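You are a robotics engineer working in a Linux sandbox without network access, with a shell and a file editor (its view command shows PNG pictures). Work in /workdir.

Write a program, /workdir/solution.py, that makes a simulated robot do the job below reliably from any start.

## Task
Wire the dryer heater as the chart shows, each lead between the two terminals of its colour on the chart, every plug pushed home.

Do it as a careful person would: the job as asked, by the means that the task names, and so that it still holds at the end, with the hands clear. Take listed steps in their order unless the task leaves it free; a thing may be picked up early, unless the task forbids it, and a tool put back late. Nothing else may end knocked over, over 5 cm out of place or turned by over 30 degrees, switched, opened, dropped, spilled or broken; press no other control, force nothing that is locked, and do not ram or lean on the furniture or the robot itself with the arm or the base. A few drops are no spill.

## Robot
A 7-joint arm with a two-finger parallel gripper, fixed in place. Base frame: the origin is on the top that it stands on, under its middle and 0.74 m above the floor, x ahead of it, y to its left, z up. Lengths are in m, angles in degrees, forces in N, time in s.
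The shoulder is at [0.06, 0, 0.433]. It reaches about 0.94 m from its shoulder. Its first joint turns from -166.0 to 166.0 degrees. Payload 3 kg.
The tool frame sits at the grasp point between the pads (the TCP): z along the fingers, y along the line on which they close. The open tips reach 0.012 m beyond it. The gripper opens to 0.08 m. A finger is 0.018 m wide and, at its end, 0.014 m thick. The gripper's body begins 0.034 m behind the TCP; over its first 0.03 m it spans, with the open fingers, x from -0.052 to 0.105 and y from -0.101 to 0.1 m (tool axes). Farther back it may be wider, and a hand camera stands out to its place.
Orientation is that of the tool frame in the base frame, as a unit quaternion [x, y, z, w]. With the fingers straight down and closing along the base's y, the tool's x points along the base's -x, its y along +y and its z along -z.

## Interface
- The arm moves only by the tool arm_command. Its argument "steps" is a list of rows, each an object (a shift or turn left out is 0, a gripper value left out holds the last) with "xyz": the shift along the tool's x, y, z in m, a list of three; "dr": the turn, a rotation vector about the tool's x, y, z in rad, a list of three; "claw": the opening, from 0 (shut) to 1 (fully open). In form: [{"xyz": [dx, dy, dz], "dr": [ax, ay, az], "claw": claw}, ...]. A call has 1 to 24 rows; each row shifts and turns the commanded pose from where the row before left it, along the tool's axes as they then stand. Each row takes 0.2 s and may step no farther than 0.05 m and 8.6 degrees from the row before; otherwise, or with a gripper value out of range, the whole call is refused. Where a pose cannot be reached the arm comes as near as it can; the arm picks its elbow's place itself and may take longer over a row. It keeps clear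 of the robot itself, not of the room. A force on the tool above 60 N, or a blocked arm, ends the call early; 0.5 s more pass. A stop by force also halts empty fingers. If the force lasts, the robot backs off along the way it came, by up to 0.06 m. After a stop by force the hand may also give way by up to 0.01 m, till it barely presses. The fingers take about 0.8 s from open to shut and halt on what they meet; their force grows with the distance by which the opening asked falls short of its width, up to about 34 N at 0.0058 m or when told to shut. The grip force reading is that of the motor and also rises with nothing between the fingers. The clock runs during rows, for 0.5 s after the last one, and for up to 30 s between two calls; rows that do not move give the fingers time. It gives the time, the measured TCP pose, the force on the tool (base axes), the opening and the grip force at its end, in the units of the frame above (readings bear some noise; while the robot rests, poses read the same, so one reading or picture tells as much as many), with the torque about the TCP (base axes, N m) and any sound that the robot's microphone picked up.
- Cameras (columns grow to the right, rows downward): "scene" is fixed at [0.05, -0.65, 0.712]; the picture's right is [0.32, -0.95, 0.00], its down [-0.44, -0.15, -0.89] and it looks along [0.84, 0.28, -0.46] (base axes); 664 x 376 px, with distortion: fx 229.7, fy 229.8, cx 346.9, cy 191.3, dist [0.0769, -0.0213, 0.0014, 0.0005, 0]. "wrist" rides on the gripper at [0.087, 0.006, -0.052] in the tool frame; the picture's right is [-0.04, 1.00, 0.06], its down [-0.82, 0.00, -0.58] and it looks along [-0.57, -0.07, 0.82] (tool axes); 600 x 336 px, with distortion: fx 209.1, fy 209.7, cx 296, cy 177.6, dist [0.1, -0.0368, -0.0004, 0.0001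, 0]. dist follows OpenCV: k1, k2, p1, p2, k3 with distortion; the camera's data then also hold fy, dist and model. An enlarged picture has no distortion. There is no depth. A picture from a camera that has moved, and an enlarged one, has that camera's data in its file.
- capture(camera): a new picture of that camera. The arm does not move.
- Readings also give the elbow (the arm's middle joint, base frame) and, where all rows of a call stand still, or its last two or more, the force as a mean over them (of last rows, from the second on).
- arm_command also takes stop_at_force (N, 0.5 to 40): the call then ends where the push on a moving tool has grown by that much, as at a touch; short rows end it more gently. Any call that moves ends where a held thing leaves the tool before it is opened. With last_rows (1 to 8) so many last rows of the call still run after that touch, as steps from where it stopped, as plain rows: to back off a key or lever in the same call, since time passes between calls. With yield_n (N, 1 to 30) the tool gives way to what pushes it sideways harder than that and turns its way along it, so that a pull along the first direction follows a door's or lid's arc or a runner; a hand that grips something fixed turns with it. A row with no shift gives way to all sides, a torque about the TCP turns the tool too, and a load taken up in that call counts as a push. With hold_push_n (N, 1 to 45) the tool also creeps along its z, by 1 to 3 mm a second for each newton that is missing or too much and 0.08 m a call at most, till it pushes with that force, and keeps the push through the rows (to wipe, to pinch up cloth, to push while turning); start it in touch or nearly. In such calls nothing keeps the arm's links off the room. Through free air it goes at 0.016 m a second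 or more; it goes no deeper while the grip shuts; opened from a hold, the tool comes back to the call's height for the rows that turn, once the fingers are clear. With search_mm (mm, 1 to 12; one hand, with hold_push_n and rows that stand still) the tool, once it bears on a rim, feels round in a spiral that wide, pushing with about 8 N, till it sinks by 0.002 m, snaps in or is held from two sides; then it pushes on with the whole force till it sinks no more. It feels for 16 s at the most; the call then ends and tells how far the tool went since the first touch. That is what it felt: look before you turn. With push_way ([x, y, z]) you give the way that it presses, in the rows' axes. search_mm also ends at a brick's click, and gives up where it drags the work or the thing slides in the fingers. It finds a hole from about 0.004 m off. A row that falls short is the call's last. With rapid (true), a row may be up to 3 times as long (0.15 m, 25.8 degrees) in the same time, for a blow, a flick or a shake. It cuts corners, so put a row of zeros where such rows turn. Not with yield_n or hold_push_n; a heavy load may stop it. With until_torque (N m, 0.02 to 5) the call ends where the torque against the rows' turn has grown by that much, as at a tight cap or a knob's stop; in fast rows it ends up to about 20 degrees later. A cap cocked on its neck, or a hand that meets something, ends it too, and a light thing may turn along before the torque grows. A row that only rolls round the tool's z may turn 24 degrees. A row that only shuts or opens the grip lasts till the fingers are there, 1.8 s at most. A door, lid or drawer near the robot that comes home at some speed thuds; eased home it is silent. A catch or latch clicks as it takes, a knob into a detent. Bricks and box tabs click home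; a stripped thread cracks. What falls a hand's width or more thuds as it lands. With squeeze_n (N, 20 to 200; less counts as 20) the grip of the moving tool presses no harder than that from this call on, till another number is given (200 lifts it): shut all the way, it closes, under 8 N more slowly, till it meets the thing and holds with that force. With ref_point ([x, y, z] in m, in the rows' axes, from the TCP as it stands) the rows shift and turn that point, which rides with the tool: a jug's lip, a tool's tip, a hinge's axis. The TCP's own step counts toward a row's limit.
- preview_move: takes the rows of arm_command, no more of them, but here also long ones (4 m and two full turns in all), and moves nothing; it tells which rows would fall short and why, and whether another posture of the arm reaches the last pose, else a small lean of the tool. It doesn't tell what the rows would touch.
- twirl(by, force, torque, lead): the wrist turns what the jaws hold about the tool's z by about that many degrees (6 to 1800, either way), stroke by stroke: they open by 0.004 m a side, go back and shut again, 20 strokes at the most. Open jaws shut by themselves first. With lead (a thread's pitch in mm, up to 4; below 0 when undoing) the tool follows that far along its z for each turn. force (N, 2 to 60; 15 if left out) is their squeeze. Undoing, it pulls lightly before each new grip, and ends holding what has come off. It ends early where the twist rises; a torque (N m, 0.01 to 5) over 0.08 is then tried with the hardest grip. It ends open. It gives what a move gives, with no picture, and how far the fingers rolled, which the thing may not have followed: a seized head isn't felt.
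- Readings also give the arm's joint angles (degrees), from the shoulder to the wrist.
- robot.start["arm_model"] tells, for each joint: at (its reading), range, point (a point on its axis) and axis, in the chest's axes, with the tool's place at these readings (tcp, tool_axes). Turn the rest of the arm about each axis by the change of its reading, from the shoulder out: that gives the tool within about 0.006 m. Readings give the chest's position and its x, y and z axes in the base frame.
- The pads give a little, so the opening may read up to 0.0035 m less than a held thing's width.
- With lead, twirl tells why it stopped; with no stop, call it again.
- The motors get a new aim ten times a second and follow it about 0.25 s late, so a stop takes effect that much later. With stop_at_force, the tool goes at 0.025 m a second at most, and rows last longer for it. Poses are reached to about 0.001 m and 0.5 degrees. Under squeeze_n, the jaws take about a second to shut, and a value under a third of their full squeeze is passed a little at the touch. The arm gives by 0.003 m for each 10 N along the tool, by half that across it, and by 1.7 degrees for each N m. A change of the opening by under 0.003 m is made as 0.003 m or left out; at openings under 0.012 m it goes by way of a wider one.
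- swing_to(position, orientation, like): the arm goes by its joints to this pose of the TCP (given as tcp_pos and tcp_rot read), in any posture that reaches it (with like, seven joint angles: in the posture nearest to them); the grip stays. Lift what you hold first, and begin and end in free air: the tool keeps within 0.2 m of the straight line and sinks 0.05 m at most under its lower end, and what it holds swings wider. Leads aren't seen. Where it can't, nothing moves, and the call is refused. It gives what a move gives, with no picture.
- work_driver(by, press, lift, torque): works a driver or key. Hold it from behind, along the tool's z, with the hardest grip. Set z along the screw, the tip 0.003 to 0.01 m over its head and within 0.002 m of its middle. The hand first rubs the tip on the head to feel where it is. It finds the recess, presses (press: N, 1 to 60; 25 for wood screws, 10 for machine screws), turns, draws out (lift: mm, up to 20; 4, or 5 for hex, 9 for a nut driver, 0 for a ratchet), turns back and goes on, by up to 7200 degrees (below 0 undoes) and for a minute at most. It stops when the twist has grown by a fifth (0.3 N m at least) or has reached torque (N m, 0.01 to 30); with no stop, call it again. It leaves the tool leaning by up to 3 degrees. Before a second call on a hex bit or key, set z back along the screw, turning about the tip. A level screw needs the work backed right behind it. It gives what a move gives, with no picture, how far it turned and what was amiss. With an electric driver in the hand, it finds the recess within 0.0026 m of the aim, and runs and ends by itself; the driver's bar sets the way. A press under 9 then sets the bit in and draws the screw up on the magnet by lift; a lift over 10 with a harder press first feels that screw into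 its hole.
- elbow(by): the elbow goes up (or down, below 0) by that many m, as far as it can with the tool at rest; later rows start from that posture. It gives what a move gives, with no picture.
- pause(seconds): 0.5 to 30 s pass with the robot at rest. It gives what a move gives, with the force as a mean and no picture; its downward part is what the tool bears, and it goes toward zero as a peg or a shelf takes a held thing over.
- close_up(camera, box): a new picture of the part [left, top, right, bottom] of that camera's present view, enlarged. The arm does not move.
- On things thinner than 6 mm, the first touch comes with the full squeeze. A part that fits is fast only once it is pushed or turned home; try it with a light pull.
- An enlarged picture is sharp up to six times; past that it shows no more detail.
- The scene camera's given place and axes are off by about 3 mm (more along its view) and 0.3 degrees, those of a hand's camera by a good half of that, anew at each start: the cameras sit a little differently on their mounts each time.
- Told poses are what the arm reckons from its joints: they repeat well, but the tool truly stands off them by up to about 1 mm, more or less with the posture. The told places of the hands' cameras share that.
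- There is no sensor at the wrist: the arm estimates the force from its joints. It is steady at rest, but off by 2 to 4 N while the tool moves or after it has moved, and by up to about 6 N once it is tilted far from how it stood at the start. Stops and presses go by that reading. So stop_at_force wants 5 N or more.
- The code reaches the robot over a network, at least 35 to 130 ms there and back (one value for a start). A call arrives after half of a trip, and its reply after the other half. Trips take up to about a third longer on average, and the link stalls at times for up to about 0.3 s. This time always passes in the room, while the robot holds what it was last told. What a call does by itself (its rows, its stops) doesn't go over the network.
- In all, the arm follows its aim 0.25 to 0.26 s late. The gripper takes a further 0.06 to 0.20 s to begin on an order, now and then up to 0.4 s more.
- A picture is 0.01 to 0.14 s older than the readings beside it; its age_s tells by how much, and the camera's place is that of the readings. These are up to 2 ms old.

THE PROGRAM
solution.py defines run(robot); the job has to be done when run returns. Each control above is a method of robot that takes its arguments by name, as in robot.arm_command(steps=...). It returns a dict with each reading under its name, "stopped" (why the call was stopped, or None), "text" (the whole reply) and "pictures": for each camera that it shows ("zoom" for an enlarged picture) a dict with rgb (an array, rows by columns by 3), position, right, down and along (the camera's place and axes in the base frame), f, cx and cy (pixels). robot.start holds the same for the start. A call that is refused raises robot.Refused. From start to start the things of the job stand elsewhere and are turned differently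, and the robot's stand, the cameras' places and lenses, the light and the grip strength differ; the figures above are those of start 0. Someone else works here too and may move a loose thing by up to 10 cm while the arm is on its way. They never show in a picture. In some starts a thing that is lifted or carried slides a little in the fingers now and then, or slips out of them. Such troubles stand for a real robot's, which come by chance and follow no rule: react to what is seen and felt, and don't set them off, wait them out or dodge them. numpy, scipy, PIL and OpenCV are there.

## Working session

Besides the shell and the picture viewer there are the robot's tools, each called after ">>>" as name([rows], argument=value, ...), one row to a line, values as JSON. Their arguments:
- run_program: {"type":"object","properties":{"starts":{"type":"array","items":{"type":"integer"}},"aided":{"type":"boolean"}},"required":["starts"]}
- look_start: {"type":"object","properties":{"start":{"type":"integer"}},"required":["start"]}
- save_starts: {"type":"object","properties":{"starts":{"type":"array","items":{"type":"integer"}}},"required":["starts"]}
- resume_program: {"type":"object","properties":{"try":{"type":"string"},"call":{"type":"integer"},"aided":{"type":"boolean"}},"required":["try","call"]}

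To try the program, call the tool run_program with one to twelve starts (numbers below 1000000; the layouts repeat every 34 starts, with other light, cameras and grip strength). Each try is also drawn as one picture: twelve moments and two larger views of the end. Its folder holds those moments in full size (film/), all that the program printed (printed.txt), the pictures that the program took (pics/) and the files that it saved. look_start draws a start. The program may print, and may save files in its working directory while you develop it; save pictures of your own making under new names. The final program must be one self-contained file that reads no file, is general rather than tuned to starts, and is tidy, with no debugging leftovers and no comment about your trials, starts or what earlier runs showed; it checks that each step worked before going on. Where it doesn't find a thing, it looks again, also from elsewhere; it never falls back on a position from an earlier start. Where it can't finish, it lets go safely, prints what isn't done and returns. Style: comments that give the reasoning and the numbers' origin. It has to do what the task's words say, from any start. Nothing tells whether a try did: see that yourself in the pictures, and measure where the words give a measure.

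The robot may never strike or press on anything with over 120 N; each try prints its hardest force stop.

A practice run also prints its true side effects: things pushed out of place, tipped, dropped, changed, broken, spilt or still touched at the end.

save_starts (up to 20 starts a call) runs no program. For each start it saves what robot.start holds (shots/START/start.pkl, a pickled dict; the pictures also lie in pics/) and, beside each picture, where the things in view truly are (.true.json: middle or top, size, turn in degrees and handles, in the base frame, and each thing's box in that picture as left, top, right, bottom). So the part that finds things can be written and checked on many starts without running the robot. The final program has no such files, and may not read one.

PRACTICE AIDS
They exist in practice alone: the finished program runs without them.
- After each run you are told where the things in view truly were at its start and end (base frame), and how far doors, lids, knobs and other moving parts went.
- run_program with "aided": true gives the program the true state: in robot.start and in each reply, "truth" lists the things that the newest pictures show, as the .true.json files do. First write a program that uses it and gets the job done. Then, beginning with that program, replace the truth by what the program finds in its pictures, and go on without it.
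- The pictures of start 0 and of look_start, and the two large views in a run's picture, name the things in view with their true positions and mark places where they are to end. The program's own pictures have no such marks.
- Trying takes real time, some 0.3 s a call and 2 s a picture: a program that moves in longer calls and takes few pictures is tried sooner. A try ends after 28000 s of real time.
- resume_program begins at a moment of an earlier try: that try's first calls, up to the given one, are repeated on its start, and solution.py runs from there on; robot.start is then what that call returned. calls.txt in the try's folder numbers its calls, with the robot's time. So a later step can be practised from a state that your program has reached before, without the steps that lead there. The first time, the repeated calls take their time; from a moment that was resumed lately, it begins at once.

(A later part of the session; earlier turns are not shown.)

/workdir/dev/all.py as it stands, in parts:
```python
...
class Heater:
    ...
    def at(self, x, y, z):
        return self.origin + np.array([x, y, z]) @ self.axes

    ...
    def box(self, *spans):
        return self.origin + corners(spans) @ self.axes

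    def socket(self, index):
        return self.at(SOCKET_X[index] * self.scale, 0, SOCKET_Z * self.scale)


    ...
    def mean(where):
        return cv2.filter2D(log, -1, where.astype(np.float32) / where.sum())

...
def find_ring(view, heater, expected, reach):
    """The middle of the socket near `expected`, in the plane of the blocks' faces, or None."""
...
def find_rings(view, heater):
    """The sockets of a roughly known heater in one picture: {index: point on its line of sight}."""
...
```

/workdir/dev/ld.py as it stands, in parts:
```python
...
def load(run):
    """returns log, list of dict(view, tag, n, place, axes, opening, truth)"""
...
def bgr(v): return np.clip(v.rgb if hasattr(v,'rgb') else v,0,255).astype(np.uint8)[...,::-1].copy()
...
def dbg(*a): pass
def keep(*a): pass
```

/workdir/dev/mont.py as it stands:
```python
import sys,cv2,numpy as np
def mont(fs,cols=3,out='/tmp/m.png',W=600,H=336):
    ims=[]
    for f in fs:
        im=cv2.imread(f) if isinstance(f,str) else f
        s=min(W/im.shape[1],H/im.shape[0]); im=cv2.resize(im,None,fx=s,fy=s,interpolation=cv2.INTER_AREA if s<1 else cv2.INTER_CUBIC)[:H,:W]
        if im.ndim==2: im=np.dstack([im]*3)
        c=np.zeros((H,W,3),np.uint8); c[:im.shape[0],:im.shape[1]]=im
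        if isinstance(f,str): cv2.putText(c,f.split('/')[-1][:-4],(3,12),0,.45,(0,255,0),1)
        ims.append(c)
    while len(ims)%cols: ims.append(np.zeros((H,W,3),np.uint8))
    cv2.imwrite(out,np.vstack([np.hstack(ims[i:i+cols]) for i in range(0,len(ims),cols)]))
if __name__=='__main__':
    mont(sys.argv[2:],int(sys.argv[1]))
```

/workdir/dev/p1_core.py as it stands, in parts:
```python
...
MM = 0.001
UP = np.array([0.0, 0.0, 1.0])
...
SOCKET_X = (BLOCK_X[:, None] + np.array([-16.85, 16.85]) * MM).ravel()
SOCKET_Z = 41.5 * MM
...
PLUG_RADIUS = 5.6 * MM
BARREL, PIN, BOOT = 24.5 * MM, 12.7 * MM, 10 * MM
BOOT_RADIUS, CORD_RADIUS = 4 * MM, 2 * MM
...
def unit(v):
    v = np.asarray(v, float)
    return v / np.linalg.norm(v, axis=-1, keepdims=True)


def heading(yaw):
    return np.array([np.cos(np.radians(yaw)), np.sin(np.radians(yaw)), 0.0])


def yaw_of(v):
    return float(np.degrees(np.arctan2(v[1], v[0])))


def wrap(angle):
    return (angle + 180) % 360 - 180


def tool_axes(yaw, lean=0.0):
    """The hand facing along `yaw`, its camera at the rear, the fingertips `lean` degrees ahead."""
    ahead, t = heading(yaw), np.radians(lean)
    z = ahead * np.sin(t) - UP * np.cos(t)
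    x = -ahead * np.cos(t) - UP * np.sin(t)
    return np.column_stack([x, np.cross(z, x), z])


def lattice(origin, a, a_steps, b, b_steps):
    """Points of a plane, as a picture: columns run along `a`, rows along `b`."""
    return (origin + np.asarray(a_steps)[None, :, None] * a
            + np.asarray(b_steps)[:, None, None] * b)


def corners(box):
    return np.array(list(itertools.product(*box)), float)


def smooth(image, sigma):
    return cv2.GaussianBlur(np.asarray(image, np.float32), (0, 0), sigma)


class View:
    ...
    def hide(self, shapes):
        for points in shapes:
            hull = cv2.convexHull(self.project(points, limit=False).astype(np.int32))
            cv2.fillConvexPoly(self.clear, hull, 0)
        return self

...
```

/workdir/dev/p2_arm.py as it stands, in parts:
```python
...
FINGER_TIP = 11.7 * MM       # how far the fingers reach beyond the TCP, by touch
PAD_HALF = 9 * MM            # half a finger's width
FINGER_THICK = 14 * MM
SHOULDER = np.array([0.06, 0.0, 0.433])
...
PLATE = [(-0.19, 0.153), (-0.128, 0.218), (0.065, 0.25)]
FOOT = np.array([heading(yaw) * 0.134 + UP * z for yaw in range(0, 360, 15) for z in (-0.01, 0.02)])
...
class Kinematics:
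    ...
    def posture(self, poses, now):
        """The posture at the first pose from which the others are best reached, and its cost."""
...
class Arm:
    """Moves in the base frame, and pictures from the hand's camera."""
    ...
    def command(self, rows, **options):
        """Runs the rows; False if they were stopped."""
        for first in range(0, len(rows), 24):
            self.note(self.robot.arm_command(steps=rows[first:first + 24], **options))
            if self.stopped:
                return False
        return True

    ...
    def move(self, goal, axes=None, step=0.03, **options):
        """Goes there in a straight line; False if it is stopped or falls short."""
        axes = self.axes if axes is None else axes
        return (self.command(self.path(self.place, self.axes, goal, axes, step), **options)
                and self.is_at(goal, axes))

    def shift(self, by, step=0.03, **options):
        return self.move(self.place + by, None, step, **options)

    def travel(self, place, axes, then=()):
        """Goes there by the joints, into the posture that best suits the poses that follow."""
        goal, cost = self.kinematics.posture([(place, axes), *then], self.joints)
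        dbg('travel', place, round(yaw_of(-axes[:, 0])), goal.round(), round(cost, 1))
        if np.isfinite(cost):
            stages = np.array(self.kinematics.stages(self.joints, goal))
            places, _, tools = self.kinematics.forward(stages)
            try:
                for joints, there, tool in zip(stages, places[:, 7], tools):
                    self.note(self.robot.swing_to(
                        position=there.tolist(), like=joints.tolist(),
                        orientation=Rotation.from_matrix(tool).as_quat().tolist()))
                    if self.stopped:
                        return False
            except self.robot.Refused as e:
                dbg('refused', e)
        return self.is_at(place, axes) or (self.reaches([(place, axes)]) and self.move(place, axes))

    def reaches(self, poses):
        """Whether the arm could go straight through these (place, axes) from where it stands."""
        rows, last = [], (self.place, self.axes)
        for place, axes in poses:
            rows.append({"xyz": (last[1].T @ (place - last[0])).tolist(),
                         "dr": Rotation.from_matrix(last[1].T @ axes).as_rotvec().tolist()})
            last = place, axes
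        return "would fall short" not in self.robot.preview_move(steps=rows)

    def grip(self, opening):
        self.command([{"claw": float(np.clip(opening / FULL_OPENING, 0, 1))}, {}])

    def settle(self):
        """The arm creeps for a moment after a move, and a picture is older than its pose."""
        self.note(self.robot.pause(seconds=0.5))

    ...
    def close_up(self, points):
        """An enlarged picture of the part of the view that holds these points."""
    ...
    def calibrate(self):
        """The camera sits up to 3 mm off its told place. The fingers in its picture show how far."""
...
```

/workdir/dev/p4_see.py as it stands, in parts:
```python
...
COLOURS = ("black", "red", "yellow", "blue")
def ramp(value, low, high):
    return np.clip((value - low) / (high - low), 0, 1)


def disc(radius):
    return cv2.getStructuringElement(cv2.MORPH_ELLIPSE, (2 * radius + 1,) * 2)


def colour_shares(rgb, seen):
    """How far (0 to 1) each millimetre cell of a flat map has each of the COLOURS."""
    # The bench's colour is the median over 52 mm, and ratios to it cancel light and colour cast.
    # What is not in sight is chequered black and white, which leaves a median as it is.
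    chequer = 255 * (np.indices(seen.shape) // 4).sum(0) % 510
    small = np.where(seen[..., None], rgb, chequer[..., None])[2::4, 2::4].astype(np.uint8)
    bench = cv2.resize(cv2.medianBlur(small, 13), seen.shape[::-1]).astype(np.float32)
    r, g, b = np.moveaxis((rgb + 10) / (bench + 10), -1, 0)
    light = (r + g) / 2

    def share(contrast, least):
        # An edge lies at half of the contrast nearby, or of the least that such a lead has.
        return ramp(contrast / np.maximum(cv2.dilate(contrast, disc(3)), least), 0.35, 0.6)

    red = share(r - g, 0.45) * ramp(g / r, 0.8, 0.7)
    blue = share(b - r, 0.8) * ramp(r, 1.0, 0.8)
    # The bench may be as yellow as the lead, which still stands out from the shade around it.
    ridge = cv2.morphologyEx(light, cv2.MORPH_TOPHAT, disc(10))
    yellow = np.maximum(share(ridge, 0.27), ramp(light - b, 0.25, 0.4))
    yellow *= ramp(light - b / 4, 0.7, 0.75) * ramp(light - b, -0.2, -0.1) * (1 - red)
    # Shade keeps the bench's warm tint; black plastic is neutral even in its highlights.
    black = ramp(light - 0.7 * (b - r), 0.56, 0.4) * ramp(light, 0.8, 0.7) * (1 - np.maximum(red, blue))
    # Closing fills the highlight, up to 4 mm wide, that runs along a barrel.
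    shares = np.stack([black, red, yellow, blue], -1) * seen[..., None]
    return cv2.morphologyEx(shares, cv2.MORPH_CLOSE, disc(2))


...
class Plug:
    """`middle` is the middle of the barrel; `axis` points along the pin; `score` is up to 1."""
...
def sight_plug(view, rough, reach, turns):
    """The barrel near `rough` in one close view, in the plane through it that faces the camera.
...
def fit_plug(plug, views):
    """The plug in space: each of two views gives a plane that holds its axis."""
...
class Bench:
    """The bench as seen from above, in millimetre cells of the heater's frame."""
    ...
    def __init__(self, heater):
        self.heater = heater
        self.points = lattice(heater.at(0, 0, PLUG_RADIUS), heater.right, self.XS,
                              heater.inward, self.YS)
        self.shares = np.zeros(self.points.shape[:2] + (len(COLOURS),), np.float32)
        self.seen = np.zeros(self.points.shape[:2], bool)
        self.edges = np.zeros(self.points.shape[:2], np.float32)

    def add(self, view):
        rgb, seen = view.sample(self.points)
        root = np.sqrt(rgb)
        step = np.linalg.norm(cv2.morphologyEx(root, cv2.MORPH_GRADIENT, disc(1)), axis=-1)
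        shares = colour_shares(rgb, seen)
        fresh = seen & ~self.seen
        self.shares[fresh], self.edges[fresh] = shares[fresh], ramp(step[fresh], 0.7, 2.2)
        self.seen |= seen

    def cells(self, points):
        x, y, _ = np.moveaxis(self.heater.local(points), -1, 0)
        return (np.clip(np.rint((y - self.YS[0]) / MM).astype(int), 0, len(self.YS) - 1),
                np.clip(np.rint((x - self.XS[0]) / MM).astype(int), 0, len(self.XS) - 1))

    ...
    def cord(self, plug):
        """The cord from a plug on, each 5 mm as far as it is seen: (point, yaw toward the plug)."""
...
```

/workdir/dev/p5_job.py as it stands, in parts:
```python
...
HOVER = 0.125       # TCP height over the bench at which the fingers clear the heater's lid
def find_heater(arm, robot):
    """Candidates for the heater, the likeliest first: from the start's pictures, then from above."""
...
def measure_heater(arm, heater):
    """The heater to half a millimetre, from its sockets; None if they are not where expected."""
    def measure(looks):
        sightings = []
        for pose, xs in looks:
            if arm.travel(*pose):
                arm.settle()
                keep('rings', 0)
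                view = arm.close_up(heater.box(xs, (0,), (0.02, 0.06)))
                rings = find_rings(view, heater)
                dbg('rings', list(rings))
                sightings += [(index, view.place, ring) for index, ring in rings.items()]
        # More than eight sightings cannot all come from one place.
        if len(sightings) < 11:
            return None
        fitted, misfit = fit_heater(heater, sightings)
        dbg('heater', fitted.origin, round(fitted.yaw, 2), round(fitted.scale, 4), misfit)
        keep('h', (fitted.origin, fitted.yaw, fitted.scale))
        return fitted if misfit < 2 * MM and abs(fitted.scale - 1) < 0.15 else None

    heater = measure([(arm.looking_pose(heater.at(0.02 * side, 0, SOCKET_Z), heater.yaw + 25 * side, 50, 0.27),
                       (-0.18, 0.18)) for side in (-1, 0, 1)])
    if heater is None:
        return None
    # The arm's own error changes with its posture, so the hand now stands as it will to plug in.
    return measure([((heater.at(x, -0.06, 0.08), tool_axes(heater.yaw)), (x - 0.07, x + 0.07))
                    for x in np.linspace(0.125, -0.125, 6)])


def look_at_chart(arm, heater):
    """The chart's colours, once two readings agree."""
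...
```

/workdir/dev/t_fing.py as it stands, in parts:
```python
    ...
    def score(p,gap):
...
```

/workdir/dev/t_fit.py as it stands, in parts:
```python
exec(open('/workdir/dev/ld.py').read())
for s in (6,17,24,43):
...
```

View /tmp/m.png

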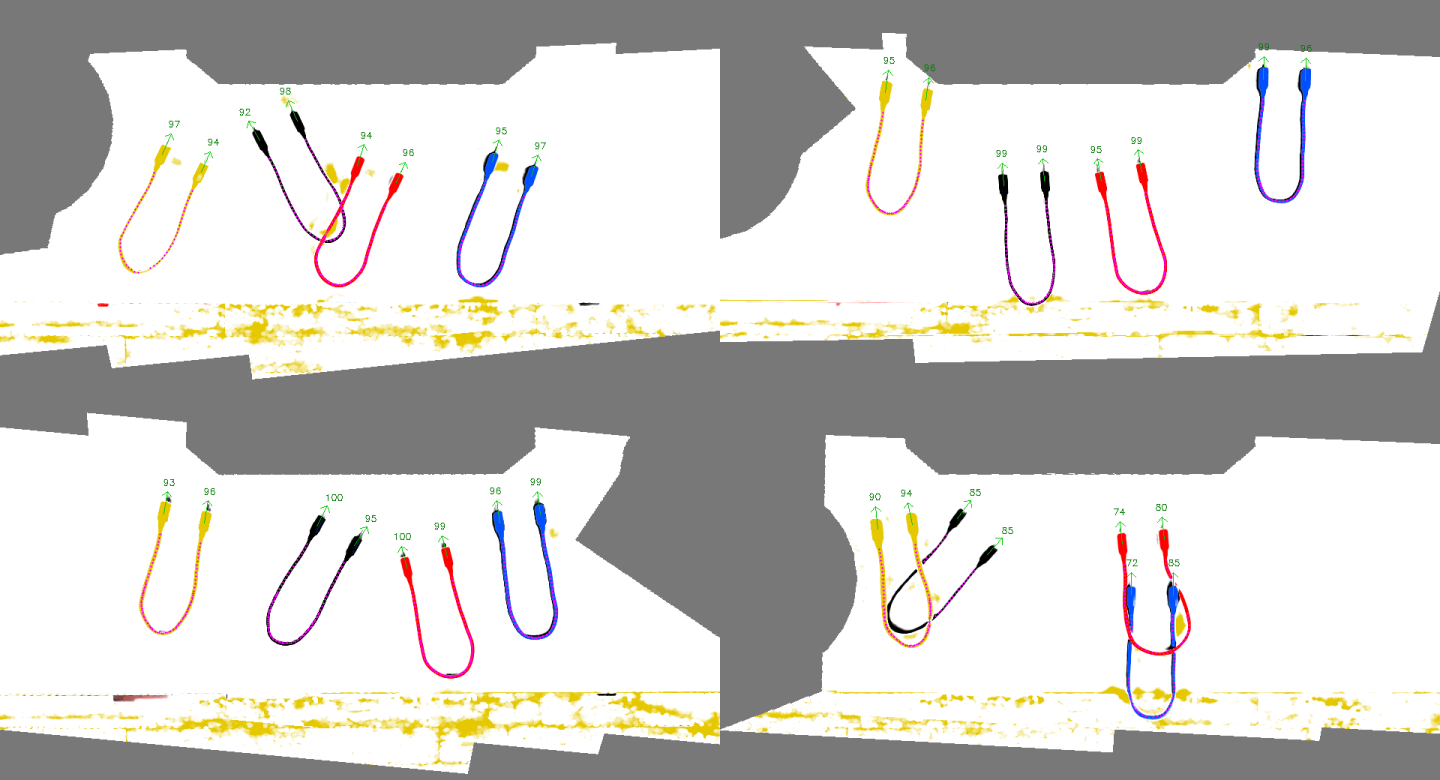

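```bash
cd /workdir && python3 - <<'E'
p='dev/p4_see.py';s=open(p).read()
s=s.replace('''        root = np.sqrt(rgb)
        step = np.linalg.norm(cv2.morphologyEx''','''        root = np.sqrt(rgb)
        if not self.seen.any():
            # The bench's front edge runs along the heater, and the floor beyond it is darker.
            rows = np.median(root[:, abs(self.XS) < 0.15].mean(-1), axis=1)
            drop = (rows[8:] - rows[:-8]) * (self.YS[4:-4] < -0.17)
            self.front = self.YS[4 + drop.argmax()] if drop.max() > 1 else self.YS[0]
        seen &= (self.YS > self.front + 3 * MM)[:, None]
        step = np.linalg.norm(cv2.morphologyEx''').replace('''        self.heater = heater
        self.points''','''        self.heater, self.front = heater, self.YS[0]
        self.points''')
s=s.replace("blue = share(b - r, 0.8) * ramp(r, 1.0, 0.8)","blue = np.maximum(share(b - r, 0.7), ramp(b / r, 2.0, 2.5)) * ramp(r, 1.0, 0.8)")
open(p,'w').write(s)
p='dev/p5_job.py';s=open(p).read()
s=s.replace('def measure(looks):','def measure(looks, find):').replace('rings = find_rings(view, heater)','rings = find(view)')
s=s.replace('for index, ring in rings.items()]','for index, ring in rings.items() if ring is not None]').replace("dbg('rings', list(rings))","dbg('rings', [k for k in rings if rings[k] is not None])")
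s=s.replace("for side in (-1, 0, 1)])","for side in (-1, 0, 1)], lambda view: find_rings(view, heater))")
s=s.replace("for x in np.linspace(0.125, -0.125, 6)])","for x in np.linspace(0.125, -0.125, 6)],\n                   lambda view: {index: find_ring(view, heater, heater.socket(index), 6 * MM) for index in range(8)})")
open(p,'w').write(s)
p='dev/p2_arm.py';s=open(p).read()
s=s.replace('''    def reaches(self, poses):
        """Whether the arm could go straight through these (place, axes) from where it stands."""
''','''    def shortfall(self, poses):
        """Why the arm could not go straight through these (place, axes); empty if it could."""
''').replace('''return "would fall short" not in self.robot.preview_move(steps=rows)''','''return str(self.robot.preview_move(steps=rows).get("would fall short", ""))''').replace("(self.reaches([(place, axes)]) and","(not self.shortfall([(place, axes)]) and")
open(p,'w').write(s)
E
cat > dev/p6_job.py <<'E'


# ---------------------------------------------------------------- choosing a hold

GRIP_BEHIND = 2.5 * MM      # from the barrel's middle, so that the pads stay off the socket's block
SLACK = 0.25                # the shortest cord is 0.29 m long
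# The hand's underside in tool axes: body, its wider upper part, plug box, camera, fingers.
HAND = np.vstack([corners([(-20, 20), np.linspace(-101, 101, 21), (-34,)]),
                  corners([(-28, 28), np.linspace(-101, 101, 21), (-55,)]),
                  corners([(-52, -36), (-22, 0, 22), (-48,)]),
                  corners([(71, 90, 108), np.linspace(-65, 65, 14), (-43,)]),
                  corners([(-9, 9), (-25, -11, 11, 25), (12,)]),
                  corners([(-11, 11), (-40, 40), (-22,)])]) * MM


class Hold:
    """A way to take a lead at `point`: by the plug, or `distance` down its cord."""

    def __init__(self, plug, point, way, distance, skew, lean):
        self.plug, self.point, self.distance, self.skew, self.lean = plug, point, distance, skew, lean
        self.yaw = way + skew
        self.axes = tool_axes(self.yaw, lean)
        self.direct = distance == 0 and abs(skew) < 90
        # Shutting pads turn a skew plug straight; the opening leaves 3.5 mm on each side of it.
        slant = np.radians(wrap(2 * skew) / 2)
        self.opening = 2 * (PAD_HALF * abs(np.tan(slant)) + PLUG_RADIUS / np.cos(slant) + 3.5 * MM)
        self.cost = 0.0

    def place(self, level):
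        """The TCP with the fingertips at this height, over the hold."""
        lean = np.radians(self.lean)
        depth = FINGER_TIP * np.cos(lean) + PAD_HALF * abs(np.sin(lean))
        place = self.point - heading(self.yaw) * (depth - PLUG_RADIUS) * np.tan(lean)
        return np.array([place[0], place[1], level + depth])


def plug_holds(plug):
    point = plug.middle - plug.axis * GRIP_BEHIND
    return [Hold(plug, point, yaw_of(plug.axis), 0, skew + back, lean)
            for skew in (0, -10, 10, -20, 20, -30, 30) for back in (0, 180) for lean in (0, 10, -10)]


def cord_holds(plug, bench):
    return [Hold(plug, point, way, 0.03 + 0.01 * count, skew + back, lean)
            for count, (point, way) in enumerate(bench.cord(plug)[1::2])
            for skew in (0, -30, 30) for back in (0, 180) for lean in (0, 12, -20)]


def box_gap(points, box):
    low, high = np.transpose(box)
    return np.maximum(low - points, points - high).max(-1).min()


class Wiring:
    def __init__(self, arm, heater, chart):
        self.arm, self.heater, self.chart = arm, heater, chart
        self.level = heater.origin[2]
        self.seated = set()
        self.failures = []
        self.bench = Bench(heater)

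    def open_sockets(self, colour):
        return [k for k, wanted in enumerate(self.chart) if wanted == colour and k not in self.seated]

    def anchor(self, colour):
        """Where the cord leaves the plug that is already in, if one is."""
        for index in self.seated:
            if self.chart[index] == colour:
                return self.heater.socket(index) - self.heater.inward * (BARREL + BOOT)
        return None

    def solids(self):
        """Boxes in the heater's frame: the row of blocks, the heater's body, the seated plugs."""
        boxes = [[(-0.158, 0.158), (0, 0.02), (0.027, 0.056)], [(-0.17, 0.17), (0.02, 0.095), (0, 0.089)]]
        boxes += [[(SOCKET_X[k] - 0.007, SOCKET_X[k] + 0.007), (-BARREL - BOOT, 0),
                   (SOCKET_Z - 0.006, SOCKET_Z + 0.006)] for k in self.seated]
        return np.array(boxes) * self.heater.scale

    def room(self, place, axes):
        """The hand's least distance from the heater, the chart behind it and the robot's plate."""
        hand = place + HAND @ axes.T
        local = self.heater.local(hand)
        # The hand comes from above, so it cannot get under anything either.
        gaps = [box_gap(local, [x, y, (-1, z[1])]) for x, y, z in self.solids()]
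        return min(*gaps, 0.085 - local[:, 1].max(), box_gap(hand, [PLATE[0], PLATE[1], (-1, 1)]))

    def survey(self, x, y):
        """Looks down from over (x, y) before the heater; the loose plugs, each with its score."""
        arm, heater = self.arm, self.heater
        # With this lean the fingers are seen against the heater and hide none of the bench.
        axes = tool_axes(heater.yaw, -25)
        arm.travel(heater.at(x, y, 0.39) - axes @ arm.camera_place, axes)
        arm.settle()
        hidden = [heater.box(*box) for box in self.solids()] + [corners(PLATE), FOOT]
        self.bench = Bench(heater)
        side = np.sign(heater.local(SHOULDER)[0])
        for middle in (x, x + 0.3 * side, x - 0.3 * side):
            keep('survey', (middle - x, sorted(self.seated)))
            view = arm.close_up(heater.box((middle - 0.17, middle + 0.17), (-0.3, 0.04), (0,)))
            self.bench.add(view.hide(hidden))
            plugs = [plug for colour in range(len(COLOURS)) if self.open_sockets(colour)
                     for plug in self.bench.plugs(colour)[:len(self.open_sockets(colour))]]
            if sum(plug.score > 0.7 for plug in plugs) == 8 - len(self.seated):
                break
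        dbg('SURVEY', *[f'{COLOURS[p.colour][:3]}{(heater.local(p.middle)[:2] / MM).round()}{wrap(yaw_of(p.axis) - heater.yaw):.0f}/{p.score:.2f}' for p in plugs], 'front', round(self.bench.front, 3))
        return plugs

    def clutter(self, hold):
        """How much cord (1: one right across a finger) lies where the fingers come down and shut."""
        own = PLUG_RADIUS if hold.distance == 0 else CORD_RADIUS
        reach = hold.opening / 2 + FINGER_THICK
        offsets = lattice(0, heading(hold.yaw), np.arange(-10, 11) * MM, hold.axes[:, 1],
                          np.arange(-reach, reach, MM))
        beside = abs(offsets @ heading(hold.yaw - hold.skew + 90)) - own
        weight = (beside > 2.5 * MM) * np.where(beside < 8 * MM, 2, 0.5)
        return (self.bench.leads[self.bench.cells(hold.point + offsets)] * weight).sum() / 60

    def rate(self, holds):
        """The holds for which the hand has room, the best first. A cost of 1 is an extra move."""
        rated = []
        for hold in holds:
            place = hold.place(self.level)
            room = self.room(place, hold.axes)
            if room < 4 * MM or not 0.15 < np.linalg.norm((place - SHOULDER)[:2]) < 0.76:
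                continue
            hold.cost = (0.35 * (wrap(2 * hold.skew) / 60) ** 2 + abs(hold.lean) / 100
                         + 0.4 * ramp(room, 12 * MM, 4 * MM) + 0.8 * self.clutter(hold)
                         + (not hold.direct) + 5 * hold.distance + 2 * max(0.8 - hold.plug.score, 0))
            for failed in self.failures:
                if np.linalg.norm((failed.point - hold.point)[:2]) < 0.015:
                    hold.cost += 0.7 + 0.7 * (abs(wrap(failed.yaw - hold.yaw)) < 8)
            rated.append(hold)
        return sorted(rated, key=lambda hold: hold.cost)

    def choose(self, plugs):
        """The best hold on any loose plug that the arm can take up, or None."""
        holds = self.rate([hold for plug in plugs for hold in plug_holds(plug) + cord_holds(plug, self.bench)])
        for hold in holds:
            # A wired lead hangs over the bench before its sockets. So a lead that is begun is
            # finished first, and then come the plugs that would get under another's cord.
            x, y, _ = self.heater.local(hold.plug.middle)
            begun = self.anchor(hold.plug.colour) is not None
            hold.cost += 2 * (not begun) + 3 * (max(abs(x) - 0.15, 0) + abs(y))
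        usable = []
        for hold in sorted(holds, key=lambda hold: hold.cost)[:400]:
            if usable and hold.cost > min(other.cost for other in usable):
                break
            down = hold.place(self.level)
            poses = [(self.over(down), hold.axes), (down, hold.axes)]
            strain = self.arm.kinematics.posture(poses, self.arm.joints)[1]
            if strain < 30 and "no clear posture" not in self.arm.shortfall(poses):
                hold.cost += max(strain - 4, 0) / 15
                usable.append(hold)
        return min(usable, key=lambda hold: hold.cost, default=None)

    def over(self, place, height=HOVER):
        return np.array([place[0], place[1], self.level + height])

    # ------------------------------------------------------------ taking a lead

    def look_at(self, point):
        self.arm.settle()
        keep('close', point)
        return self.arm.close_up(point + corners([(-0.04, 0.04), (-0.04, 0.04), (0,)]))

    def aim(self, hold):
        """Goes over the hold and corrects it from close by; None if the lead isn't there."""
        arm, down = self.arm, hold.place(self.level)
        stops = [self.over(down)]
        if hold.distance == 0:
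            # A second view, from the side on which the arm is more at ease, gives height and pitch.
            stops.insert(0, min((stops[0] + side * hold.axes[:, 1] for side in (-0.08, 0.08)),
                                key=lambda place: abs(np.linalg.norm((place - SHOULDER)[:2]) - 0.5)
                                + (self.room(place, hold.axes) < 0.01)))
        views = []
        for place in stops:
            if not arm.travel(place, hold.axes, [(stops[-1], hold.axes), (down, hold.axes)]):
                return None
            views.append(self.look_at(hold.point))
        if hold.distance:
            # The cord may be off the bench; from straight above that shifts it least.
            near = Bench(self.heater)
            near.add(views[0])
            way = hold.yaw - hold.skew
            aside = np.arange(-20, 21) * MM
            points = lattice(hold.point, heading(way), np.arange(-6, 7) * MM, heading(way + 90), aside)
            share = smooth(near.shares[..., hold.plug.colour], 1.5)[near.cells(points)].mean(1)
            best = np.argmax(share - 10 * abs(aside))
            dbg('CORD', aside[best], share[best])
            if share[best] < 0.3:
                return None
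            holds = [Hold(hold.plug, points[best].mean(0), way, hold.distance, hold.skew, hold.lean)]
        else:
            plug = fit_plug(hold.plug, views)
            dbg('FIT', (self.heater.local(plug.middle) / MM).round(1), 'yaw %.0f pitch %.1f score %.2f' % (wrap(yaw_of(plug.axis) - self.heater.yaw), np.degrees(plug.axis[2]), plug.score))
            if plug.score < 0.45 or not -2 * MM < plug.middle[2] - self.level < 0.05:
                return None
            holds = [other for other in plug_holds(plug) if other.direct == hold.direct]
        for better in self.rate(holds)[:6]:
            down = better.place(self.level - 2 * MM)
            if not arm.shortfall([(self.over(down), better.axes), (down, better.axes)]):
                return better
        return None

    def take(self, hold):
        """Lowers the fingers till they touch, and shuts them; False if they met something early."""
        arm = self.arm
        arm.grip(hold.opening)
        # A plug that lies on other cords is gripped at its own height.
        raised = hold.distance == 0 and hold.point[2] - self.level > PLUG_RADIUS + 5 * MM
        level = hold.point[2] - PLUG_RADIUS - 3 * MM if raised else self.level - 4 * MM
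        if not (arm.move(self.over(hold.place(0)), hold.axes)
                and arm.move(hold.place(level + 0.022), hold.axes, step=0.02)):
            return False
        for force in (6, 9):
            arm.move(hold.place(level), hold.axes, step=3 * MM, stop_at_force=force)
            height = arm.place[2] - hold.place(hold.point[2])[2]
            dbg('TOUCH', ((arm.place - hold.place(self.level)) / MM).round(1), round(height / MM, 1))
            if height < -1.5 * MM:
                break
        # Fingertips that rest on a cord still reach just below the plug's axis.
        if height > 0:
            return False
        arm.shift(UP * 0.7 * MM)
        arm.grip(0)
        dbg('GRIP', arm.opening)
        return True

    def holds_plug(self):
        # The pads give by 1.4 mm; a cord pinched beside the barrel adds over 2 mm.
        return abs(self.arm.opening + 1.4 * MM - 2 * PLUG_RADIUS * self.heater.scale) < 1.3 * MM

    def let_go(self):
        """Opens no wider than the gap between two seated plugs allows, and rises."""
        self.arm.grip(20 * MM)
        if self.arm.place[2] < self.level + HOVER:
            self.arm.move(self.over(self.arm.place), step=0.02)

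    def lay_down(self, hold):
        """Brings what is held to a clear spot, such that the plug points at the heater."""
        arm, heater, bench = self.arm, self.heater, self.bench
        colour = hold.plug.colour
        others = (bench.leads > 0.5) & (bench.shares[..., colour] < 0.5)
        clear = ndimage.distance_transform_edt(~others) * MM
        anchor, options = self.anchor(colour), []
        for x, y in itertools.product(np.arange(-0.24, 0.241, 0.01), np.arange(-0.17, -0.075, 0.01)):
            spot = heater.at(x, y, PLUG_RADIUS)
            # A plug trails behind a dragged cord, the more so the farther off that is held.
            trail = ramp(hold.distance, 0.03, 0.12)
            way = unit(trail * unit(hold.plug.middle - spot + heater.inward * MM) + (1.01 - trail) * heater.inward)
            goal = Hold(hold.plug, spot - way * hold.distance, yaw_of(way), hold.distance,
                        0 if abs(hold.skew) < 90 else 180, hold.lean)
            reach = np.linalg.norm((np.array([spot, goal.point]) - SHOULDER)[:, :2], axis=1)
            taut = 0 if anchor is None else np.linalg.norm(goal.point - anchor) + hold.distance - SLACK
            cost = (ramp(clear[bench.cells(spot)], 0.04, 0) + 20 * max(abs(reach - 0.52).max() - 0.17, 0)
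                    + 100 * max(taut, 0) + 2 * np.linalg.norm(spot - hold.plug.middle)
                    + 50 * max(bench.front + 0.04 - heater.local(goal.point)[1], 0)
                    + 2 * abs(y + 0.12) + 10 * (self.room(goal.place(self.level), goal.axes) < 8 * MM))
            options.append((cost, len(options), goal))
        cost, _, goal = min(options)
        dbg('LAY', (heater.local(goal.point) / MM).round(), round(wrap(goal.yaw - heater.yaw)), round(cost, 2))
        down = goal.place(self.level + 3 * MM)
        arm.travel(self.over(down, CARRY), goal.axes, [(down, goal.axes)])
        down = np.array([*arm.place[:2], down[2]])
        if self.room(down, arm.axes) > 4 * MM:
            arm.move(down, step=5 * MM, stop_at_force=8)
        self.let_go()

    # ------------------------------------------------------------ plugging in

    def push(self, mouth, axes, limit, most):
        """Pushes on until the plug snaps in, the TCP is `limit` past `mouth`, or with `most` N."""
        arm, inward = self.arm, self.heater.inward
        for _ in range(20):
            depth, force = (arm.place - mouth) @ inward, -arm.force @ inward
            dbg('  push %.1f %.1f' % (depth / MM, force), ((arm.place - mouth) @ self.heater.axes.T / MM).round(1)[::2], arm.heard)
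            if "snap" in arm.heard or depth > limit or force > most:
                break
            # The arm gives by a third of a millimetre for each newton.
            arm.command([{"xyz": (axes.T @ inward * MM).tolist()}] * (3 if force < most - 12 else 1))
        # Eased off, the hand doesn't spring forward when the fingers open.
        arm.command([{"xyz": (axes.T @ inward * (arm.force @ inward) * 0.15 * MM).tolist()}] * 2)
        return "snap" in arm.heard

    def plug_in(self, index, tip, lean):
        """Enters the held plug, whose pin ends at `tip` in tool axes; False if it finds no hole."""
        arm, inward = self.arm, self.heater.inward
        axes = tool_axes(self.heater.yaw, lean)
        mouth = self.heater.socket(index) - axes @ tip
        before = mouth - inward * 6 * MM
        if not (arm.travel(self.over(before - inward * 0.01, CARRY), axes, [(mouth, axes)])
                and self.holds_plug() and arm.move(before, axes, step=0.01)):
            return False
        arm.heard = ""
        arm.settle()
        arm.move(mouth + inward * PIN, axes, step=2 * MM, stop_at_force=9)
        dbg('ENTER', index + 1, ((arm.place - mouth) @ self.heater.axes.T / MM).round(1), arm.force)
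        # The socket begins to resist 3 mm in; a pin that stops sooner stands on the block's face.
        for reach in (5, 9):
            if (arm.place - mouth) @ inward < 3 * MM and self.holds_plug():
                arm.command([{}] * 5, hold_push_n=15, search_mm=reach, push_way=(axes.T @ inward).tolist())
                dbg('SEARCH', ((arm.place - mouth) @ self.heater.axes.T / MM).round(1), arm.force, arm.stopped)
        if (arm.place - mouth) @ inward < 3 * MM or not self.holds_plug():
            arm.move(before, axes, step=0.01)
            return False
        home = self.push(mouth, axes, PIN + 2.5 * MM, 40)
        dbg('HOME', home, arm.force)
        if not home:
            self.press_home(index)
        return True

    def press_home(self, index):
        """Pushes on the barrel's rear shoulder, where the pads cannot slide as they do on its sides."""
        arm, heater = self.arm, self.heater
        axes = tool_axes(heater.yaw)
        # The TCP when the plug is home, with the pads' lower half behind the barrel.
        home = heater.socket(index) + UP * 4 * MM - heater.inward * (BARREL * heater.scale + PAD_HALF)
        arm.grip(20 * MM)
        arm.move(home - heater.inward * (PIN + 2 * MM), axes, step=0.01)
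        arm.grip(6 * MM)
        arm.heard = ""
        done = self.push(home, axes, 2.5 * MM, 52)
        dbg('PRESS', done, arm.opening)
        return done

    def gap(self, index, view):
        """How far a seated plug stands out from its socket's block; None if it isn't seen there."""
        home = self.heater.socket(index) - self.heater.inward * BARREL * self.heater.scale / 2
        plug = sight_plug(view, Plug(self.chart[index], home, self.heater.inward), 12 * MM, (0,))
        dbg('GAP', index + 1, ((plug.middle - home) @ self.heater.axes.T / MM).round(1), round(plug.score, 2))
        return (home - plug.middle) @ self.heater.inward if plug.score > 0.45 else None

    # ------------------------------------------------------------ the whole job

    def socket_for(self, plug, plugs):
        """Of a lead's two sockets, the one on this plug's side, so that the cord doesn't cross."""
        sockets = self.open_sockets(plug.colour)
        mates = [other for other in plugs if other.colour == plug.colour and other is not plug]
        if len(sockets) == 2 and mates:
            return sockets[int((plug.middle - mates[0].middle) @ self.heater.right > 0)]
        return min(sockets, key=lambda k: np.linalg.norm(self.heater.socket(k) - plug.middle))

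    def work_on(self, planned, plugs):
        """Plugs in what is held there, or else lays it down better; False if neither came about."""
        arm = self.arm
        dbg('HOLD', COLOURS[planned.plug.colour], (self.heater.local(planned.point)[:2] / MM).round(), 'dist', planned.distance, 'skew', planned.skew, 'lean', planned.lean, 'cost %.2f clutter %.2f' % (planned.cost, self.clutter(planned)))
        hold = self.aim(planned)
        if hold is None:
            return False
        if not self.take(hold) or arm.opening < MM:
            self.let_go()
            return False
        pitch = np.degrees(np.arcsin(hold.plug.axis[2]))
        tip = hold.point - tool_axes(hold.yaw, pitch)[:, 0] * (GRIP_BEHIND + (BARREL / 2 + PIN) * self.heater.scale)
        tip = arm.axes.T @ (tip - arm.place) * [1, 0, 1]
        dbg('TIP', (tip / MM).round(1))
        arm.move(self.over(arm.place, CARRY), step=0.015)
        index = self.socket_for(planned.plug, plugs)
        if hold.direct and self.holds_plug() and self.plug_in(index, tip, np.clip(hold.lean - pitch, -10, 20)):
            self.seated.add(index)
            self.let_go()
            self.gap(index, self.look_at(self.heater.socket(index) - self.heater.inward * 0.015))
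            return True
        dropped = arm.opening < MM
        if dropped:
            self.let_go()
        else:
            arm.move(self.over(arm.place, CARRY))
            self.lay_down(hold)
        return not dropped

    def wire(self):
        viewpoints = itertools.cycle([(-0.15, -0.15), (0.15, -0.15), (0, -0.26), (0, -0.15)])
        viewpoint = 0, -0.15
        for _ in range(ROUNDS):
            plugs = self.survey(*viewpoint)
            hold = self.choose(plugs)
            if hold is not None and self.work_on(hold, plugs):
                viewpoint = 0, -0.15
            else:
                viewpoint = next(viewpoints)
                dbg('FAILED')
            if hold is not None:
                self.failures.append(hold)
            if len(self.seated) == 8:
                break


ROUNDS = 20
CARRY = 0.08


def run(robot):
    arm = Arm(robot)
    arm.shift(UP * max(0, 0.3 - arm.place[2]))
    arm.calibrate()
    heater = next(filter(None, (measure_heater(arm, rough) for rough in find_heater(arm, robot))), None)
    arm.shift(UP * 0.1)
    wiring = Wiring(arm, heater, look_at_chart(arm, heater))
    wiring.wire()
    wiring.survey(0, -0.15)
    print('seated', len(wiring.seated), 'rounds', len(wiring.failures))
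E
python3 - <<'E'
p='/workdir/dev/p4_see.py';s=open(p).read()
s=s.replace('''        self.seen |= seen
''','''        self.seen |= seen
        # Leads, unlike patches of light and shade, have sharp edges.
        self.leads = self.shares.max(-1) * cv2.dilate(self.edges, disc(1))
''').replace('''        self.edges = np.zeros(self.points.shape[:2], np.float32)
''','''        self.edges, self.leads = np.zeros((2,) + self.points.shape[:2], np.float32)
''')
open(p,'w').write(s)
E
cat > dev/show.py <<'E'
# python3 dev/show.py RUN [cols] : survey pictures of a run, turned so that the heater is on top
exec(open('/workdir/dev/ld.py').read())
L,V=load(sys.argv[1]);ims=[]
for v in V:
    if v['tag']=='survey' and v['val'][0]==0:
        im=bgr(v['view'])[::-1,::-1].copy();cv2.putText(im,str(v['n']),(4,322),0,.8,(0,255,0),2);ims.append(im)
sel=eval(sys.argv[2]) if len(sys.argv)>2 else range(len(ims))
mont([ims[k] for k in sel if k<len(ims)],4,W=400,H=222)
E
cat > dev/tx <<'E'
#!/bin/bash
grep -E "^[A-Z]|^refused|^no stage" /workdir/runs/$1/dbg.txt | sed -E 's/ +/ /g; s/\. / /g; s/\.\]/]/g; s/\[ /[/g' | cut -c1-${2:-200}
E
chmod +x dev/tx; dev/mk
```

```text
(no output)
```

>>> run_program(starts=[0], aided=true)

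```text
start 0: the program ran to its end; ended at 472 s after 430 calls; force stops 2, the hardest at 90 N; side effects: none; picture: runs/016_start0/film.png
truly, at the start (base frame, m): yellow lead middle [0.259, -0.015, 0.002]; yellow plug middle [0.264, 0.086, 0.005], turned -19.0 degrees; yellow plug middle [0.317, 0.068, 0.005], turned -19.0 degrees; black lead middle [0.474, -0.097, 0.004]; black plug middle [0.427, -0.003, 0.005], turned 16.0 degrees; black plug middle [0.48, 0.0, 0.006], turned 13.0 degrees; red lead middle [0.543, -0.042, 0.002]; red plug middle [0.573, 0.055, 0.005], turned -30.0 degrees; red plug middle [0.619, 0.024, 0.005], turned -33.0 degrees; blue lead middle [0.637, -0.085, 0.002]; blue plug middle [0.673, 0.01, 0.005], turned -36.0 degrees; blue plug middle [0.718, -0.023, 0.005], turned -36.0 degrees
truly, at the end (base frame, m): yellow lead middle [0.574, -0.005, 0.025]; yellow plug middle [0.506, 0.086, 0.042], turned -2.0 degrees; yellow plug middle [0.636, 0.078, 0.041], turned -3.0 degrees; black lead middle [0.467, 0.0, 0.023]; black plug middle [0.39, 0.092, 0.042], turned -3.0 degrees; black plug middle [0.554, 0.083, 0.042], turned -4.0 degrees; red lead middle [0.434, -0.005, 0.022]; red plug middle [0.423, 0.09, 0.042], turned -3.0 degrees; red plug middle [0.472, 0.088, 0.041], turned -3.0 degrees; blue lead middle [0.617, -0.014, 0.022]; blue plug middle [0.587, 0.081, 0.041], turned -3.0 degrees; blue plug middle [0.669, 0.077, 0.042], turned -3.0 degrees; wiring chart middle [0.435, 0.327, 0.135], turned -7.0 degrees
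seated 8 rounds 12
real 439 cpu 24
```

```bash
cd /workdir && dev/tx 016_start0 150 | grep -v -E "^(TIP|SURVEY)" | tr '\n' ';' | sed 's/HOLD/\nHOLD/g'; echo; grep -E "force on the tool (was|exc|rose|above)|blocked|60" runs/016_start0/dbg.txt | grep -i stopped | grep -v "as much as" | cut -c1-220; python3 dev/show.py 016_start0
```

```text
HOLD black [-43 -102] dist 0 skew 0 lean 0 cost 2.30 clutter 0.00;FIT [-44.4 -98.7 6.1] yaw 16 pitch -3.4 score 0.92;TOUCH [0.7 -0.6 -0.5] -6.7;GRIP 0.0102;ENTER 5 [0.4 5.3 -0.2] [1.3 1.5 1.5];HOME True [0.1 -6.7 4 ];GAP 5 [0.2 2.1 0 ] 0.92;
HOLD black [-98 -104] dist 0 skew 0 lean 0 cost 0.31 clutter 0.00;FIT [-98.5 -101.7 6.7] yaw 40 pitch 0.1 score 0.90;TOUCH [0.9 0.6 -0.4] -7.1;GRIP 0.0099;ENTER 1 [-0.4 -0.4 -0.2] [0.7 -0.8 2.2];SEARCH [0.1 6.8 2.2] [-0.1 -1.8 1.6] stopped in row 5: it sank and bears again, or is held from two sides; the commanded pose is now the measured one;HOME True [0.8 -6.3 1.1];GAP 1 [-0.2 1.7 -0 ] 0.85;
HOLD yellow [-213 -42] dist 0 skew 0 lean 0 cost 2.38 clutter 0.00;FIT [-212.3 -38.9 5.2] yaw -15 pitch 0.3 score 0.92;TOUCH [-0.3 0.2 0.4] -4.8;GRIP 0.0099;ENTER 7 [0.1 5.1 -0.9] [1.1 -0.5 0.9];HOME True [-0.3 -10.2 -0.9];GAP 7 [0.4 1.9 0 ] 0.94;
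HOLD yellow [-62 -98] dist 0 skew -10 lean 0 cost 0.39 clutter 0.00;FIT [-64.6 -93.6 6.3] yaw 48 pitch -0.5 score 0.90;TOUCH [1.3 0.3 -0.3] -6.6;GRIP 0.0099;ENTER 4 [0.2 4.4 0.4] [1 0.8 2.1];HOME True [-0.9 -5.5 5.3];GAP 4 [0 0.1 0 ] 0.87;
HOLD blue [145 -80] dist 0 skew 20 lean 0 cost 2.73 clutter 0.42;FIT [146.8 -76.7 4.2] yaw -33 pitch 0.0 score 0.78;TOUCH [0.4 -0.4 -0.9] -5.1;GRIP 0.0099;ENTER 6 [0.2 3.1 -0.6] [1.8 0.7 1 ];HOME True [1.6 -10.8 -1.4];GAP 6 [0 1.3 0 ] 0.84;
HOLD blue [198 -100] dist 0 skew 10 lean 0 cost 1.05 clutter 0.71;FIT [200.1 -98.3 4.2] yaw -54 pitch -0.5 score 0.76;TOUCH [-1.1 -0.1 -1.5] -5.7;GRIP 0.0099;ENTER 8 [0.4 5.6 -0.5] [-0.4 0.6 1.7];HOME True [-0.7 -14 0.2];GAP 8 [0 2.1 0 ] 0.87;
HOLD red [93 -86] dist 0.05 skew 0 lean 12 cost 4.74 clutter 1.58;CORD -0.001 0.79499245;TOUCH [0.9 -0.1 -0.8] -6.4;GRIP 0.003;LAY [187 -169 6] 9 0.22;
HOLD red [76 -56] dist 0 skew 0 lean 10 cost 2.62 clutter 0.04;FIT [74.5 -54.8 5.6] yaw 5 pitch -0.4 score 0.85;FAILED;
HOLD red [138 -178] dist 0.11 skew 0 lean 0 cost 3.75 clutter 0.00;CORD -0.002 0.43143716;TOUCH [0.1 1.2 -0.9] -6.5;GRIP 0.003;LAY [-66 -250 6] -44 0.41;
HOLD red [-30 -203] dist 0.05 skew 0 lean 0 cost 3.85 clutter 0.05;CORD 0.001 0.77871126;TOUCH [0.3 -0.6 -0.5] -6.1;GRIP 0.0026;LAY [-72 -149 6] -14 0.27;
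HOLD red [-59 -104] dist 0 skew 0 lean 0 cost 3.01 clutter 0.00;FIT [-57.3 -99 6.4] yaw -17 pitch -3.6 score 0.79;TOUCH [0.7 -0.1 -0.4] -6.9;GRIP 0.0099;ENTER 2 [0.2 4.9 0.3] [2 -1.9 0.7];HOME True [-0.6 -5.3 5.6];GAP 2 [0.2 2.7 0 ] 0.88;
HOLD red [36 -182] dist 0 skew 0 lean 0 cost 1.90 clutter 1.69;FIT [36 -181.1 7.3] yaw -82 pitch -7.6 score 0.85;TOUCH [0.3 0 -0.8] -8.4;GRIP 0.0099;ENTER 3 [0.8 4.8 0.8] [1.8 0.3 1.6];HOME True [0.3 -8.2 4 ];GAP 3 [0.8 1.1 0 ] 0.86;
```

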